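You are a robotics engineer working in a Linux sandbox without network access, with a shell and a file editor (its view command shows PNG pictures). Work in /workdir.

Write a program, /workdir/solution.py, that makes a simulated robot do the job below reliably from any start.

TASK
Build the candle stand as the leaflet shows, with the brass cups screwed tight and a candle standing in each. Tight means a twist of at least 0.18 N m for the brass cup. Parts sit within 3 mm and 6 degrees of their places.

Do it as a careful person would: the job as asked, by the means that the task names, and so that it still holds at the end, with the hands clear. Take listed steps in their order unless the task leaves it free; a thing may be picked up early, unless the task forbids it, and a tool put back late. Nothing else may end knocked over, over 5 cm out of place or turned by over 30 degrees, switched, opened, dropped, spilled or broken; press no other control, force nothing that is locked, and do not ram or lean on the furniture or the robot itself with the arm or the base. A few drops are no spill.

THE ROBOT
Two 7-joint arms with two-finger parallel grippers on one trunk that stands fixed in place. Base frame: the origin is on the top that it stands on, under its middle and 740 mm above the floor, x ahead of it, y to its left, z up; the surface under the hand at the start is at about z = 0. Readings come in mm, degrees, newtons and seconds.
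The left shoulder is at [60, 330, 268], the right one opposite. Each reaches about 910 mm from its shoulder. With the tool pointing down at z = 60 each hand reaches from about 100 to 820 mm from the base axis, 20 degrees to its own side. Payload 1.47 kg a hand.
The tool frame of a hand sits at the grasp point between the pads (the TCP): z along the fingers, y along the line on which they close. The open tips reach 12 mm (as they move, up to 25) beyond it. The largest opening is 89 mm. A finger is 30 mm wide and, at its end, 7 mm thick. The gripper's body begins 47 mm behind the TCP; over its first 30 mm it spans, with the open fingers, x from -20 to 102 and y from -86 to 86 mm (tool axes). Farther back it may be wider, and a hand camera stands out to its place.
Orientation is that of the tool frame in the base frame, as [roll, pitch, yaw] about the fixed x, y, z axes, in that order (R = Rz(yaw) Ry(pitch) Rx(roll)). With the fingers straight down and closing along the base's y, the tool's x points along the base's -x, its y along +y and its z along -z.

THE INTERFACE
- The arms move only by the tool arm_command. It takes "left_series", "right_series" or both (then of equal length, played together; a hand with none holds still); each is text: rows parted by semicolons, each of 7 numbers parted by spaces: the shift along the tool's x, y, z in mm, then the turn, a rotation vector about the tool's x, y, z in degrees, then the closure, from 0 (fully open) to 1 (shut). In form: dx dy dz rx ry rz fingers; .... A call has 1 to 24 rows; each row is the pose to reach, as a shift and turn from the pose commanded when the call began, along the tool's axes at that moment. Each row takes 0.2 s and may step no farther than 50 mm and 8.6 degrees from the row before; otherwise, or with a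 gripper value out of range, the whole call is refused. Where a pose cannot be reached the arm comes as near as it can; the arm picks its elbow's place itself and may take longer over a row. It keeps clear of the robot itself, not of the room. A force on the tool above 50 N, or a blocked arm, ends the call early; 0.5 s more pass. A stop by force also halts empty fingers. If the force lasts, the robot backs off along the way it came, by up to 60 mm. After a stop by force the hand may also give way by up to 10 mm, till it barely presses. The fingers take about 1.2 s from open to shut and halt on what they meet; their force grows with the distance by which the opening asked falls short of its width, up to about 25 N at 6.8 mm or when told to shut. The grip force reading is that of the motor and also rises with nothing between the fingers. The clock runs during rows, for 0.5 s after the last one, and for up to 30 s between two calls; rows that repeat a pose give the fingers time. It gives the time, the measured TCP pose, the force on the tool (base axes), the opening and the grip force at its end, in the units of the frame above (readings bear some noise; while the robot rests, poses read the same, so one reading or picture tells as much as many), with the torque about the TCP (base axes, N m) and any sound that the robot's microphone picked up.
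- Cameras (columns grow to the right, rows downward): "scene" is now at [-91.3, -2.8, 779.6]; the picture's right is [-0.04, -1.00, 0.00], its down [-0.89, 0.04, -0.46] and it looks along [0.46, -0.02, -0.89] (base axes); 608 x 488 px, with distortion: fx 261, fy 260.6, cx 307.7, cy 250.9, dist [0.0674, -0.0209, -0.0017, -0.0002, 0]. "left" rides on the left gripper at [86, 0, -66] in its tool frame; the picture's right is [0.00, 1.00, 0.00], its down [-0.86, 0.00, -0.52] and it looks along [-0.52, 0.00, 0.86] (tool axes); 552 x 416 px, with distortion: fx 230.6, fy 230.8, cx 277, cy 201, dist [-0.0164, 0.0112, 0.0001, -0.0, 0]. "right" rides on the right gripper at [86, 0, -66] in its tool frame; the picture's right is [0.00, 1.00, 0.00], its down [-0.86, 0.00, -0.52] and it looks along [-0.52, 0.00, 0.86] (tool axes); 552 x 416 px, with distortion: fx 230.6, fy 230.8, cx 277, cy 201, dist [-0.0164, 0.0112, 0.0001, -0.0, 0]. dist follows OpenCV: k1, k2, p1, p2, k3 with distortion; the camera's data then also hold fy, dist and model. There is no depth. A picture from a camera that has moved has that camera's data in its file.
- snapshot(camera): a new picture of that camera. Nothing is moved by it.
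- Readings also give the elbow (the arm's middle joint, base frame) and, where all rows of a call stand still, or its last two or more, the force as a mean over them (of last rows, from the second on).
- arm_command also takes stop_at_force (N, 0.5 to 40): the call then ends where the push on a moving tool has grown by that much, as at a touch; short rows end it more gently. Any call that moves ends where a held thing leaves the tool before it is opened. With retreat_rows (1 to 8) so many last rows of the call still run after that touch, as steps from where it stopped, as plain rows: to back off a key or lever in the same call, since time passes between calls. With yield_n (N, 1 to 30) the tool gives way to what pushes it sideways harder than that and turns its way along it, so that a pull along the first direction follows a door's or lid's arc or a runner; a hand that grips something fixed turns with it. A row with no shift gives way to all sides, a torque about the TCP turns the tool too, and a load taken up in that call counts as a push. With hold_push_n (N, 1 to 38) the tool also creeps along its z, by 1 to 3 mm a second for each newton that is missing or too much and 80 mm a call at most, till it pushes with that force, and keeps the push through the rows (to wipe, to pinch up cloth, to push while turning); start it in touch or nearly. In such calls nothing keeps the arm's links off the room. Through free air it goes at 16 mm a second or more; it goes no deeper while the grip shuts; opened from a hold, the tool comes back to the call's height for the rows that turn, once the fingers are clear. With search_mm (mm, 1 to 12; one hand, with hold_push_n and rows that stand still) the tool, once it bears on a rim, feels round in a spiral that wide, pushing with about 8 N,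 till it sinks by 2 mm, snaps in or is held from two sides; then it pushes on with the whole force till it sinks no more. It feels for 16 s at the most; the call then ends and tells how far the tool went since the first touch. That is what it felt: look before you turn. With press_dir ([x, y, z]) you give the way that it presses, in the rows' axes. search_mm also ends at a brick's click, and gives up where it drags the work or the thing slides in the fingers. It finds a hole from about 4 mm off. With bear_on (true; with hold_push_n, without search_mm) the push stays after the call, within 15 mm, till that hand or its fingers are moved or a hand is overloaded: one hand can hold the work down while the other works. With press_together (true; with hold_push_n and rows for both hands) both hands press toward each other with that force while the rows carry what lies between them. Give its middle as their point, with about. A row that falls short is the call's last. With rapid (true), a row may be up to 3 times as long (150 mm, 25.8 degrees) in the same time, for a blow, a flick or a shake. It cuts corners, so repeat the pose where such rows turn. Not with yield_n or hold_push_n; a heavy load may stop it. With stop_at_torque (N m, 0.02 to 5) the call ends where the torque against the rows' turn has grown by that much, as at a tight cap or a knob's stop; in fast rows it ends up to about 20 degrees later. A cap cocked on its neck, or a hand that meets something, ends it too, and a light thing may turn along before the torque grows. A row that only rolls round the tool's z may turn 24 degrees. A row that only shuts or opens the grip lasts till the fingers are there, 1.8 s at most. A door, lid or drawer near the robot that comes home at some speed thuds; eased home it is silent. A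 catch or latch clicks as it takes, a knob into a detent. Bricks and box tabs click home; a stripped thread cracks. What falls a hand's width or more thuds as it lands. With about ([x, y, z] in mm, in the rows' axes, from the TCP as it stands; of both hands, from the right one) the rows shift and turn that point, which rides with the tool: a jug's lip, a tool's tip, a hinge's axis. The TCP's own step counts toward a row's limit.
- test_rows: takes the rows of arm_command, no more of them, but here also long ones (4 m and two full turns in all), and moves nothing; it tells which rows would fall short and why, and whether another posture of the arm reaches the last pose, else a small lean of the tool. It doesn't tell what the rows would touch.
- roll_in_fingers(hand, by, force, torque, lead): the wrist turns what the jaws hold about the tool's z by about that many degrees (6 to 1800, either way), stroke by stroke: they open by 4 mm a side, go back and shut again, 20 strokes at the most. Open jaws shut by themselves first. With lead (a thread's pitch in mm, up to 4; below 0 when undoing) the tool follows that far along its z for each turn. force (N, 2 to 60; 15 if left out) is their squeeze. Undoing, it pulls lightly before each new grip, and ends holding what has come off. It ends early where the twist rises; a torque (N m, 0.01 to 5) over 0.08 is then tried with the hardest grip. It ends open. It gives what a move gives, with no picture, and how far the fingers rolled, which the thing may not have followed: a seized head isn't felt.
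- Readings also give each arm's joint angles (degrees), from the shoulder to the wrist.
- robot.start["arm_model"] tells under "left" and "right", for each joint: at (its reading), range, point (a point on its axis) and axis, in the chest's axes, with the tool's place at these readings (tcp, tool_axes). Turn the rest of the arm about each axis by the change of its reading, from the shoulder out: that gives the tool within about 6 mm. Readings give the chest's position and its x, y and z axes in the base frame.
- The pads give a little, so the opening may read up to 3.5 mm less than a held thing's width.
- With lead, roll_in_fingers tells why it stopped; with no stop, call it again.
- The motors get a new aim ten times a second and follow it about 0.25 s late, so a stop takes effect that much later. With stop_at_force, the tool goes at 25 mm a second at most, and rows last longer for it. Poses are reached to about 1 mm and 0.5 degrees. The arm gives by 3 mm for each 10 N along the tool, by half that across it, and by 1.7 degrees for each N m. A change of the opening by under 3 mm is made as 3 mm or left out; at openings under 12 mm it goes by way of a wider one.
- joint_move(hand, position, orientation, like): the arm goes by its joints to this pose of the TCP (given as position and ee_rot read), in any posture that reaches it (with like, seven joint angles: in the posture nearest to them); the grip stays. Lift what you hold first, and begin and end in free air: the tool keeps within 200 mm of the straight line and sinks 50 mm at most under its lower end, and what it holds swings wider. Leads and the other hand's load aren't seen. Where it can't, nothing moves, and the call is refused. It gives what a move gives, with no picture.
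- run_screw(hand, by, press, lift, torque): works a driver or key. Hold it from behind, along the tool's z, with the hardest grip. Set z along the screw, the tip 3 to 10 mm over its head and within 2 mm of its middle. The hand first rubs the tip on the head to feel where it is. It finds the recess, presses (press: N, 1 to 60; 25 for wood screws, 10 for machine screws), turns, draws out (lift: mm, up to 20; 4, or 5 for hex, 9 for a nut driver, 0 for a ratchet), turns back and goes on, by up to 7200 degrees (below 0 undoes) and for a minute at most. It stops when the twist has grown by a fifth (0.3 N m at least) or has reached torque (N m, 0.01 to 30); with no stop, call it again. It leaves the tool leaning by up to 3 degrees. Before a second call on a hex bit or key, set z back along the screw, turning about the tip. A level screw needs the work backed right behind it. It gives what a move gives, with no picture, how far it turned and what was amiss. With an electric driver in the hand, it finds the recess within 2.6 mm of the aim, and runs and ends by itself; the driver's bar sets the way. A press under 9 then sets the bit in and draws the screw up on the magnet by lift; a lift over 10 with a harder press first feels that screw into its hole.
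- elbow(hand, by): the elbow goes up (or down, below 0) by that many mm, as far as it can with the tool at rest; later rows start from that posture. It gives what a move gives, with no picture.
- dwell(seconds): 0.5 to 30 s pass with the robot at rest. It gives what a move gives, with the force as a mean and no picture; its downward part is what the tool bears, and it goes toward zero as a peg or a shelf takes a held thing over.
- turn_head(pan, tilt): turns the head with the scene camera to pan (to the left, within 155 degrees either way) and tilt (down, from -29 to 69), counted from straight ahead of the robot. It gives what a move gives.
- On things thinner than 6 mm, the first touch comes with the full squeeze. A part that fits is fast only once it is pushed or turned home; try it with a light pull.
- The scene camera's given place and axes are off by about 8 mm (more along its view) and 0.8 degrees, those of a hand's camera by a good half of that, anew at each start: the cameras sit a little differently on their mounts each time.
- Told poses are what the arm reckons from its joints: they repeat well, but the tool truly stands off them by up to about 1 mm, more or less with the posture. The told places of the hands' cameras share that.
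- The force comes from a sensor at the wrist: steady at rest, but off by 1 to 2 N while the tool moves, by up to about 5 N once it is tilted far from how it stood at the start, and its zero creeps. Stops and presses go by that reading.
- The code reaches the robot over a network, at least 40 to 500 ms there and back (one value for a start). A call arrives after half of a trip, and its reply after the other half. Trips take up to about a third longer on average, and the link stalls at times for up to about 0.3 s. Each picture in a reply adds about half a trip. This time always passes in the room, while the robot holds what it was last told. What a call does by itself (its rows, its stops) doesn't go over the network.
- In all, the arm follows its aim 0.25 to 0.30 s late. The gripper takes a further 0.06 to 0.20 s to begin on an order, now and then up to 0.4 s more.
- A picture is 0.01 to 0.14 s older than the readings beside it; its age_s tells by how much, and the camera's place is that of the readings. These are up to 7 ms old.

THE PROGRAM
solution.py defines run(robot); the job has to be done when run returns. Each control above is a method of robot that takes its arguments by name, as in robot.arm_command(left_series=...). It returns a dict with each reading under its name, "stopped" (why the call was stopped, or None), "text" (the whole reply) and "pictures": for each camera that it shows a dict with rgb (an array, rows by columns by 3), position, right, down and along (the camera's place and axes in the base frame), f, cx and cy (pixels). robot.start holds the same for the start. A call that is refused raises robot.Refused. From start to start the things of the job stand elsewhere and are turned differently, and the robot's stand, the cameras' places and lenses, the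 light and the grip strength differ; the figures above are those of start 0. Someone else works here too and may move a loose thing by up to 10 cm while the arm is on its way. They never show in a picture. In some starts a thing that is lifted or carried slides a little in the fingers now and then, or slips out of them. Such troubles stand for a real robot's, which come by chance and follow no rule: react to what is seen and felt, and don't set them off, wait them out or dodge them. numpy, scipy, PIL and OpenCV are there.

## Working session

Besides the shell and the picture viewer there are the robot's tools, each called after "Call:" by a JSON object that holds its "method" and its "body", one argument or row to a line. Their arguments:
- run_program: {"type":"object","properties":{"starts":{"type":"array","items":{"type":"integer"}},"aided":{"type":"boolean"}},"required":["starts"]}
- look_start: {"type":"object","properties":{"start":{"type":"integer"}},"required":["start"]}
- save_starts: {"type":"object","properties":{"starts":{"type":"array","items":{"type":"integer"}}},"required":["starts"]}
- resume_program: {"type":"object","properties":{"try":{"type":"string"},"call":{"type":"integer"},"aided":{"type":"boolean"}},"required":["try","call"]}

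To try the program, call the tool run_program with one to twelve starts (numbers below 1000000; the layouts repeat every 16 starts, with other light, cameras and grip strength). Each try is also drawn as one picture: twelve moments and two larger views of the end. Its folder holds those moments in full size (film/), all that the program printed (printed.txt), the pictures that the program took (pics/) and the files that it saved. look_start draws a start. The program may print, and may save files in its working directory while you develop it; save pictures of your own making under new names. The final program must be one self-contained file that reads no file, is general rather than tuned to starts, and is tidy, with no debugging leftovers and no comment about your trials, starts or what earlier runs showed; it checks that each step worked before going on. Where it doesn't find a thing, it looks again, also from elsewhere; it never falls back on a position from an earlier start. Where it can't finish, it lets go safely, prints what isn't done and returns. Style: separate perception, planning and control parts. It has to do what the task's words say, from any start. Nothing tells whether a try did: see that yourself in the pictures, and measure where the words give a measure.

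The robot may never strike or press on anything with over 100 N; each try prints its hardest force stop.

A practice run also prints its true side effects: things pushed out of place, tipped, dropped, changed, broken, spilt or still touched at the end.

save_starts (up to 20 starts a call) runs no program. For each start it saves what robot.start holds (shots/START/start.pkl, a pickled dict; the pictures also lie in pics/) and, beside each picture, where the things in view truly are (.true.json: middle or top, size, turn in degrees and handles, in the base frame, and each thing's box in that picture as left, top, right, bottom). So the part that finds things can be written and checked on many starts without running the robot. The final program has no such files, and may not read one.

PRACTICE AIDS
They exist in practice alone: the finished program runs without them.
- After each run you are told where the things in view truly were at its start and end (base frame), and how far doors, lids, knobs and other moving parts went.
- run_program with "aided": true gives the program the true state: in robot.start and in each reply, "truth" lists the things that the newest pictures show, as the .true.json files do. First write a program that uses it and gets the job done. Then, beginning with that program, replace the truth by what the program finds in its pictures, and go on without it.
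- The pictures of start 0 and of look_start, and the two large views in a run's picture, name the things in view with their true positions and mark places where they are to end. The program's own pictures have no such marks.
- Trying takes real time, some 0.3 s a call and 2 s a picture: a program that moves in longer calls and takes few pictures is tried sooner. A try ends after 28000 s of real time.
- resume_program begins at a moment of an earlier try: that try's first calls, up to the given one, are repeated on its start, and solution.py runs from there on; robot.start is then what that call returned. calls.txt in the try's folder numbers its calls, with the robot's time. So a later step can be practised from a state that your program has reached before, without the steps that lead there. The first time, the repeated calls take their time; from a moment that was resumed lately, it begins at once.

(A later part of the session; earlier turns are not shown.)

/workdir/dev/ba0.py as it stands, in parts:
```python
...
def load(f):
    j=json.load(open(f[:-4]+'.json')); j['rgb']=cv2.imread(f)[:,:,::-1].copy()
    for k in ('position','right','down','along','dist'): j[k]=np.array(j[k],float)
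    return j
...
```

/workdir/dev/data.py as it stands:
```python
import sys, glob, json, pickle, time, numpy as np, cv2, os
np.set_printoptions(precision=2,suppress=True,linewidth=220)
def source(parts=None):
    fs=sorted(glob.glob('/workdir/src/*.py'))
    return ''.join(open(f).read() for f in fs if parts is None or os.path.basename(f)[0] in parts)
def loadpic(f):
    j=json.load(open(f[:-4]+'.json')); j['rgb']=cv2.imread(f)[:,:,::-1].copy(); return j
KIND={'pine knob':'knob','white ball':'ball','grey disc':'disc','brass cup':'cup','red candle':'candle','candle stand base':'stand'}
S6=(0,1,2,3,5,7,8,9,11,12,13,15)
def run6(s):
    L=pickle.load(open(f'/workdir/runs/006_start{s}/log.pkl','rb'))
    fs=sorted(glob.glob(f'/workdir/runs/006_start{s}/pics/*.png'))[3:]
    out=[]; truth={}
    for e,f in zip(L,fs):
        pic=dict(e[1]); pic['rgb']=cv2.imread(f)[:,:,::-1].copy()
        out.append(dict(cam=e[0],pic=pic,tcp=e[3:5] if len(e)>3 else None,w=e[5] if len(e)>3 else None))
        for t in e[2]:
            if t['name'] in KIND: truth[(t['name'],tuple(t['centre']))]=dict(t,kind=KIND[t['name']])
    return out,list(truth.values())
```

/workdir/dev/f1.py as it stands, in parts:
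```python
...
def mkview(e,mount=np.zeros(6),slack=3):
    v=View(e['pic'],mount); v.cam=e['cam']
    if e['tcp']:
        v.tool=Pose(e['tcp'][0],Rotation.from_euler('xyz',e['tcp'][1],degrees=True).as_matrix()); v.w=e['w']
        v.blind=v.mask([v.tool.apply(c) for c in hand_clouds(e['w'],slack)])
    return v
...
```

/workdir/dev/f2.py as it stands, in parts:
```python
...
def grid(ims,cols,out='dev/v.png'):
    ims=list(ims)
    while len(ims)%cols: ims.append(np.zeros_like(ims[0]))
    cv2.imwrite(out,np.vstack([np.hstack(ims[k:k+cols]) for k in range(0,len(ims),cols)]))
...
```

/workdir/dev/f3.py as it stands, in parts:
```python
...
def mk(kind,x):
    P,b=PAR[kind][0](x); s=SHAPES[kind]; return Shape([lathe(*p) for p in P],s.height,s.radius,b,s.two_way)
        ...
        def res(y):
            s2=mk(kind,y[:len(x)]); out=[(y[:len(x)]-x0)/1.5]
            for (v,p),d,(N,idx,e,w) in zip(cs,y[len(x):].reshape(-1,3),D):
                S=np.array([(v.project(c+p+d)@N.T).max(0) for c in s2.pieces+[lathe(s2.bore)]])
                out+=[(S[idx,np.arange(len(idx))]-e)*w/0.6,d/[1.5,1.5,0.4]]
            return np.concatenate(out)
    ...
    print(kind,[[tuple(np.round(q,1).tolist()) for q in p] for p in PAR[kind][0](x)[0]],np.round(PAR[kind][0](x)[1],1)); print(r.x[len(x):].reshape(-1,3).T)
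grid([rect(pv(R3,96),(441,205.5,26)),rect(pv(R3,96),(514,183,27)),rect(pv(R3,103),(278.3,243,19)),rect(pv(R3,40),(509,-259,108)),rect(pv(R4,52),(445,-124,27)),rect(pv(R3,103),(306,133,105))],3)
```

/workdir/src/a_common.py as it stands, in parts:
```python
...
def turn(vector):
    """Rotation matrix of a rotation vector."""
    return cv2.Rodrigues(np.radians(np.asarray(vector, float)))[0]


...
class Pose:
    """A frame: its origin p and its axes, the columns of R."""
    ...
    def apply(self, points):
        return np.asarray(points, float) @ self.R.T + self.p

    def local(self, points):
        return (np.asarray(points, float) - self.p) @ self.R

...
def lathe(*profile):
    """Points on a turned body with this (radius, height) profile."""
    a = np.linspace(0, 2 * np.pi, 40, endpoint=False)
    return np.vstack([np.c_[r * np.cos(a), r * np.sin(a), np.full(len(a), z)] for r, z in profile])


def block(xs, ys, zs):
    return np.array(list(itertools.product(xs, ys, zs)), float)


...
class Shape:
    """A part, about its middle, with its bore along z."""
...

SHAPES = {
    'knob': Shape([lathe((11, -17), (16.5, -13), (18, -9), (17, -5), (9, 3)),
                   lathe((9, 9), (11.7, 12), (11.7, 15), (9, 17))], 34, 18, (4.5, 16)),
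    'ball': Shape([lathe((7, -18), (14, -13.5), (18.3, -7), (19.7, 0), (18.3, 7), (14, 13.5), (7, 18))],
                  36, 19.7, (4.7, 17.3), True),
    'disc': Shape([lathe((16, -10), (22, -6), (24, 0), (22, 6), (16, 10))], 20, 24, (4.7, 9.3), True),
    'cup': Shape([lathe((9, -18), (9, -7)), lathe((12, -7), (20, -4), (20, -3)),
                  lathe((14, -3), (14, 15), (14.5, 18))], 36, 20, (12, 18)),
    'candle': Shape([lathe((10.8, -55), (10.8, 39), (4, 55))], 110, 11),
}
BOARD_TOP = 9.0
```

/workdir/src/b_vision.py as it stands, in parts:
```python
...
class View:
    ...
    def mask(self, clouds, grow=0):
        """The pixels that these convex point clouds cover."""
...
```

View /workdir/dev/v.png

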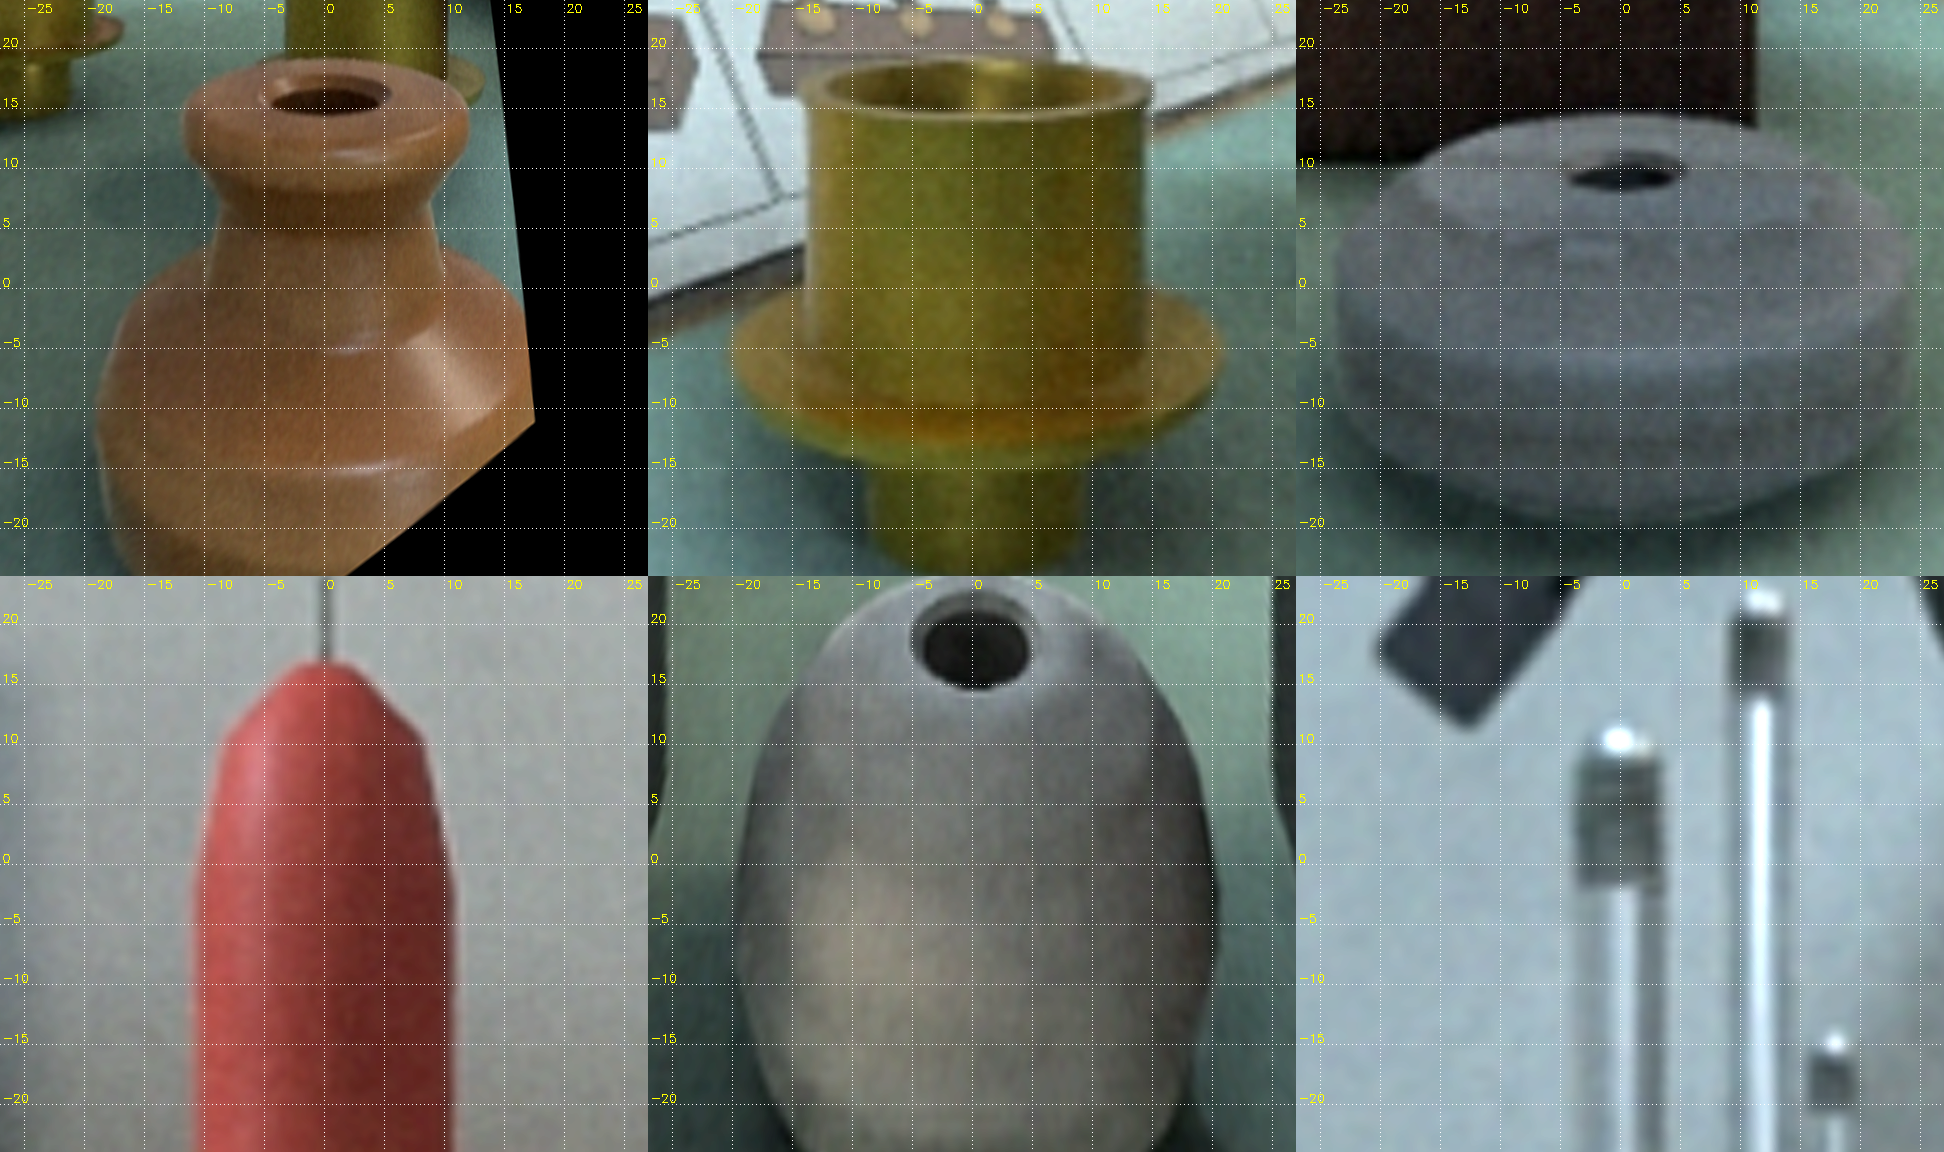

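```bash
cd /workdir; python3 - <<'E'
import re
s=open('dev/f3.py').read()
a=s.index("PAR={"); b=s.index("def mk(")
s=s[:a]+'''PAR={
'knob':(lambda x:([[(x[0],-17),(x[1],x[2]),(x[3],x[4]),(x[5],x[6]),(10,1)],[(10,1),(8.7,6.5)],[(8.7,6.5),(x[7],x[8]),(x[9],x[10]),(x[11],17)]],(x[12],x[13])),[11,17,-13,18.2,-9,16.5,-4,11.7,12,11.7,15,9,4.4,16]),
'ball':(lambda x:([[(x[0],-18),(x[1],-13),(x[2],-6.5),(x[3],0),(x[2],6.5),(x[1],13),(x[0],18)]],(x[4],x[5])),[7,14.6,18.9,20,4.4,17.3]),
'cup':(lambda x:([[(x[0],-18),(x[0],-8)],[(12,-8),(x[1],x[2]),(x[1],x[2]+1)],[(x[3],-5),(x[3],15)],[(x[3],15),(x[4],x[6])]],(x[5],x[6])),[9,20.3,-6,14,14.6,12.3,16.5]),
}
'''+s[b:]
s=s.replace("-x0)/1.5]","-x0)/0.4]").split("grid([rect")[0]
open('dev/f3.py','w').write(s)
E
python3 dev/f3.py
```

```text
knob [[(11.0, -17.0), (17.5, -14.0), (18.2, -8.3), (16.5, -2.6), (10, 1)], [(10, 1), (8.7, 6.5)], [(8.7, 6.5), (11.7, 13.3), (11.4, 15.6), (7.0, 17.0)]] [ 4.4 14.9]
[[ 0.   -0.13  0.03 -0.61 -0.7  -0.94]
 [-0.48 -0.62  0.2  -0.51 -0.33  0.45]
 [ 0.21 -0.44  0.67  0.32 -0.   -0.21]]
ball [[(7.0, -18.0), (15.3, -13.0), (18.9, -6.5), (20.0, 0.0), (18.9, 6.5), (15.3, 13.0), (7.0, 18.0)]] [ 4.3 17.1]
[[ 0.26  0.45 -1.17 -0.39  0.7 ]
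 [-0.06 -0.27  0.35 -0.2  -0.27]
 [ 0.28  0.24 -0.18  0.43  0.09]]
cup [[(8.4, -18.0), (8.4, -8.0)], [(12, -8), (19.5, -4.2), (19.5, -3.2)], [(13.0, -5.0), (13.0, 15.0)], [(13.0, 15.0), (14.4, 16.6)]] [12.  16.6]
[[-1.01 -0.77 -1.05 -0.78 -0.41 -0.75]
 [ 0.73 -0.41  1.47  0.16  1.14 -0.8 ]
 [ 0.64 -0.55  0.24  0.27  0.21 -0.59]]
```

```bash
cd /workdir; python3 - <<'E'
s=open('src/a_common.py').read()
a=s.index("SHAPES = {"); b=s.index("BOARD_TOP")
s=s[:a]+'''SHAPES = {
    'knob': Shape([lathe((11, -17), (17.3, -13.5), (18.2, -8.5), (16.5, -3.5), (10, 1)), lathe((10, 1), (8.7, 6.5)),
                   lathe((8.7, 6.5), (11.7, 12.5), (11.6, 15.3), (8.5, 17))], 34, 18, (4.4, 15.6)),
    'ball': Shape([lathe((7, -18), (15.2, -13), (18.9, -6.5), (20, 0), (18.9, 6.5), (15.2, 13), (7, 18))],
                  36, 20, (4.3, 17.1), True),
    'disc': Shape([lathe((17, -10), (23.2, -5.2), (24, 0), (23.2, 5.2), (17, 10))], 20, 24, (4.3, 9.1), True),
    'cup': Shape([lathe((8.7, -18), (8.7, -8)), lathe((12, -8), (19.8, -4.7), (19.8, -3.7)),
                  lathe((13.4, -5), (13.4, 15), (14.5, 16.6))], 36, 20, (12.1, 16.6)),
    'candle': Shape([lathe((11, -55), (11, 38), (8.3, 50), (2.5, 56))], 110, 11),
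}
'''+s[b:]
open('src/a_common.py','w').write(s)
E
python3 dev/f1.py | awk '{print}' | cut -c1-200 | tail -3
cat > dev/f4.py <<'E'
import sys; sys.path.insert(0,'/workdir/dev')
from f1 import *
HE=pickle.load(open('dev/he.pkl','rb'))
C={k:[] for k in list(SHAPES)+['board','wood','base']}; PX={k:[] for k in C}
for s in S6:
    E,T=run6(s)
    for h in ('right','left'):
        V=[mkview(e,HE[s,h],2) for e in E if e['cam']==h]
        gs=[]
        for v in V:
            c=v.colour[v.blind==0]; g=c[(c[:,1]<-0.12)&(c[:,0]>3.9)]; gs.append(np.median(g,0))
        ref=np.median(gs,0); print(s,h,ref,np.std(gs,0))
        for v,g in zip(V,gs):
            off=np.r_[g[0],ref[1:]]
            def add(k,px):
                if len(px)>15: C[k].append(np.median(px,0)-off); PX[k].append(px[np.random.choice(len(px),40)]-off)
            for t in T:
                if t['kind']=='stand':
                    m=v.mask([Pose(t['centre'],turn(Z*t['yaw'])).apply(block((-130,130),(-30,30),(-46,)))]); add('base',v.colour[(m>0)&(v.blind==0)]); continue
                if v.camera.local(t['centre'])[2]<50: continue
                m=cv2.erode(v.mask([c+t['centre'] for c in SHAPES[t['kind']].pieces]),np.ones((3,3)))
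                add(t['kind'],v.colour[(m>0)&(v.blind==0)])
            for k,pts in (('wood',block((80,130),(-250,-130),(0,))),('wood',block((-50,100),(130,230),(0,))),('board',block((300,400),(-300,-200),(9,))),('board',block((300,400),(200,300),(9,)))):
                if (v.camera.local(pts)[:,2]>50).all(): add(k,v.colour[(v.mask([pts])>0)&(v.blind==0)])
im=np.full((900,1800,3),255,np.uint8)
cols=dict(knob=(0,100,255),ball=(200,0,200),disc=(90,90,90),cup=(0,200,200),candle=(0,0,255),board=(0,160,0),wood=(255,120,0),base=(0,0,0))
for k in C:
    a=np.array(C[k]); print(k,len(a),*np.percentile(a,[3,50,97],axis=0))
    for p in a:
        cv2.circle(im,(int(150+p[1]*450),int(750-p[2]*400)),2,cols[k],-1); cv2.circle(im,(int(1050+p[1]*450),int(250-p[0]*350)),2,cols[k],-1)
cv2.imwrite('dev/v.png',im)
E
python3 dev/f4.py
```

```text
13 left [-0.55  6.89  1.05 -0.23  0.08 -0.02] sd [0.49 0.53 0.43 0.07 0.07 0.06] 37 / 37 sup 0.91 res 0.10 err [ 0.53  0.88 -0.01] [0.44 0.3  0.12] 0.7s
15 right [ 7.39 -4.06 -2.9  -0.42  0.47  0.15] sd [0.42 0.47 0.37 0.07 0.06 0.06] 36 / 46 sup 0.82 res 0.09 err [0.76 0.95 0.07] [0.33 0.31 0.14] 0.8s
15 left [ 4.49 -0.78 -3.47 -0.46  0.43  0.47] sd [0.4  0.47 0.39 0.06 0.05 0.05] 45 / 46 sup 0.87 res 0.09 err [0.69 0.11 0.03] [0.31 0.35 0.1 ] 0.9s
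0 right [ 4.46 -0.18 -0.01] [0.09 0.01 0.01]
0 left [ 4.59 -0.24 -0.09] [0.04 0.   0.  ]
1 right [ 4.43 -0.16  0.02] [0.04 0.01 0.01]
1 left [ 4.6  -0.2  -0.02] [0.02 0.   0.01]
2 right [ 4.42 -0.17 -0.01] [0.06 0.   0.01]
2 left [ 4.57 -0.21 -0.05] [0.05 0.   0.01]
3 right [ 4.45 -0.15  0.02] [0.06 0.   0.01]
3 left [ 4.54 -0.22 -0.06] [0.04 0.   0.  ]
5 right [ 4.49 -0.18 -0.02] [0.03 0.01 0.01]
5 left [ 4.56 -0.2  -0.02] [0.05 0.   0.  ]
7 right [ 4.5  -0.17 -0.  ] [0.05 0.01 0.01]
7 left [ 4.48 -0.2  -0.02] [0.05 0.   0.01]
8 right [ 4.45 -0.15  0.04] [0.05 0.01 0.01]
8 left [ 4.52 -0.17 -0.  ] [0.04 0.   0.01]
9 right [ 4.29 -0.15  0.03] [0.05 0.   0.01]
9 left [ 4.52 -0.19 -0.03] [0.05 0.   0.  ]
11 right [ 4.61 -0.18  0.02] [0.06 0.01 0.01]
11 left [ 4.45 -0.18 -0.04] [0.03 0.   0.  ]
12 right [ 4.34 -0.16  0.01] [0.03 0.01 0.01]
12 left [ 4.44 -0.19 -0.02] [0.03 0.   0.  ]
13 right [ 4.48 -0.16  0.02] [0.04 0.01 0.01]
13 left [ 4.58 -0.19 -0.04] [0.04 0.   0.  ]
15 right [ 4.46 -0.17 -0.01] [0.03 0.01 0.01]
15 left [ 4.41 -0.16 -0.03] [0.04 0.   0.  ]
knob 413 [-0.93  0.46  0.47] [-0.51  0.53  0.58] [-0.29  0.59  0.66]
ball 371 [-0.33  0.11 -0.02] [0.17 0.16 0.05] [0.37 0.22 0.12]
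disc 259 [-0.62  0.09 -0.08] [-0.16  0.14 -0.02] [0.03 0.2  0.06]
cup 435 [-0.98  0.35  0.86] [-0.8   0.45  1.08] [-0.55  0.49  1.25]
candle 320 [-0.77  0.67  0.43] [-0.38  0.91  0.49] [-0.16  0.95  0.55]
board 321 [-0.82 -0.02 -0.03] [0.03 0.   0.  ] [0.24 0.17 0.1 ]
wood 293 [-0.36  0.33  0.31] [-0.09  0.36  0.38] [0.09 0.39 0.44]
base 175 [-1.08  0.31  0.08] [-0.85  0.41  0.23] [-0.53  0.48  0.28]
```

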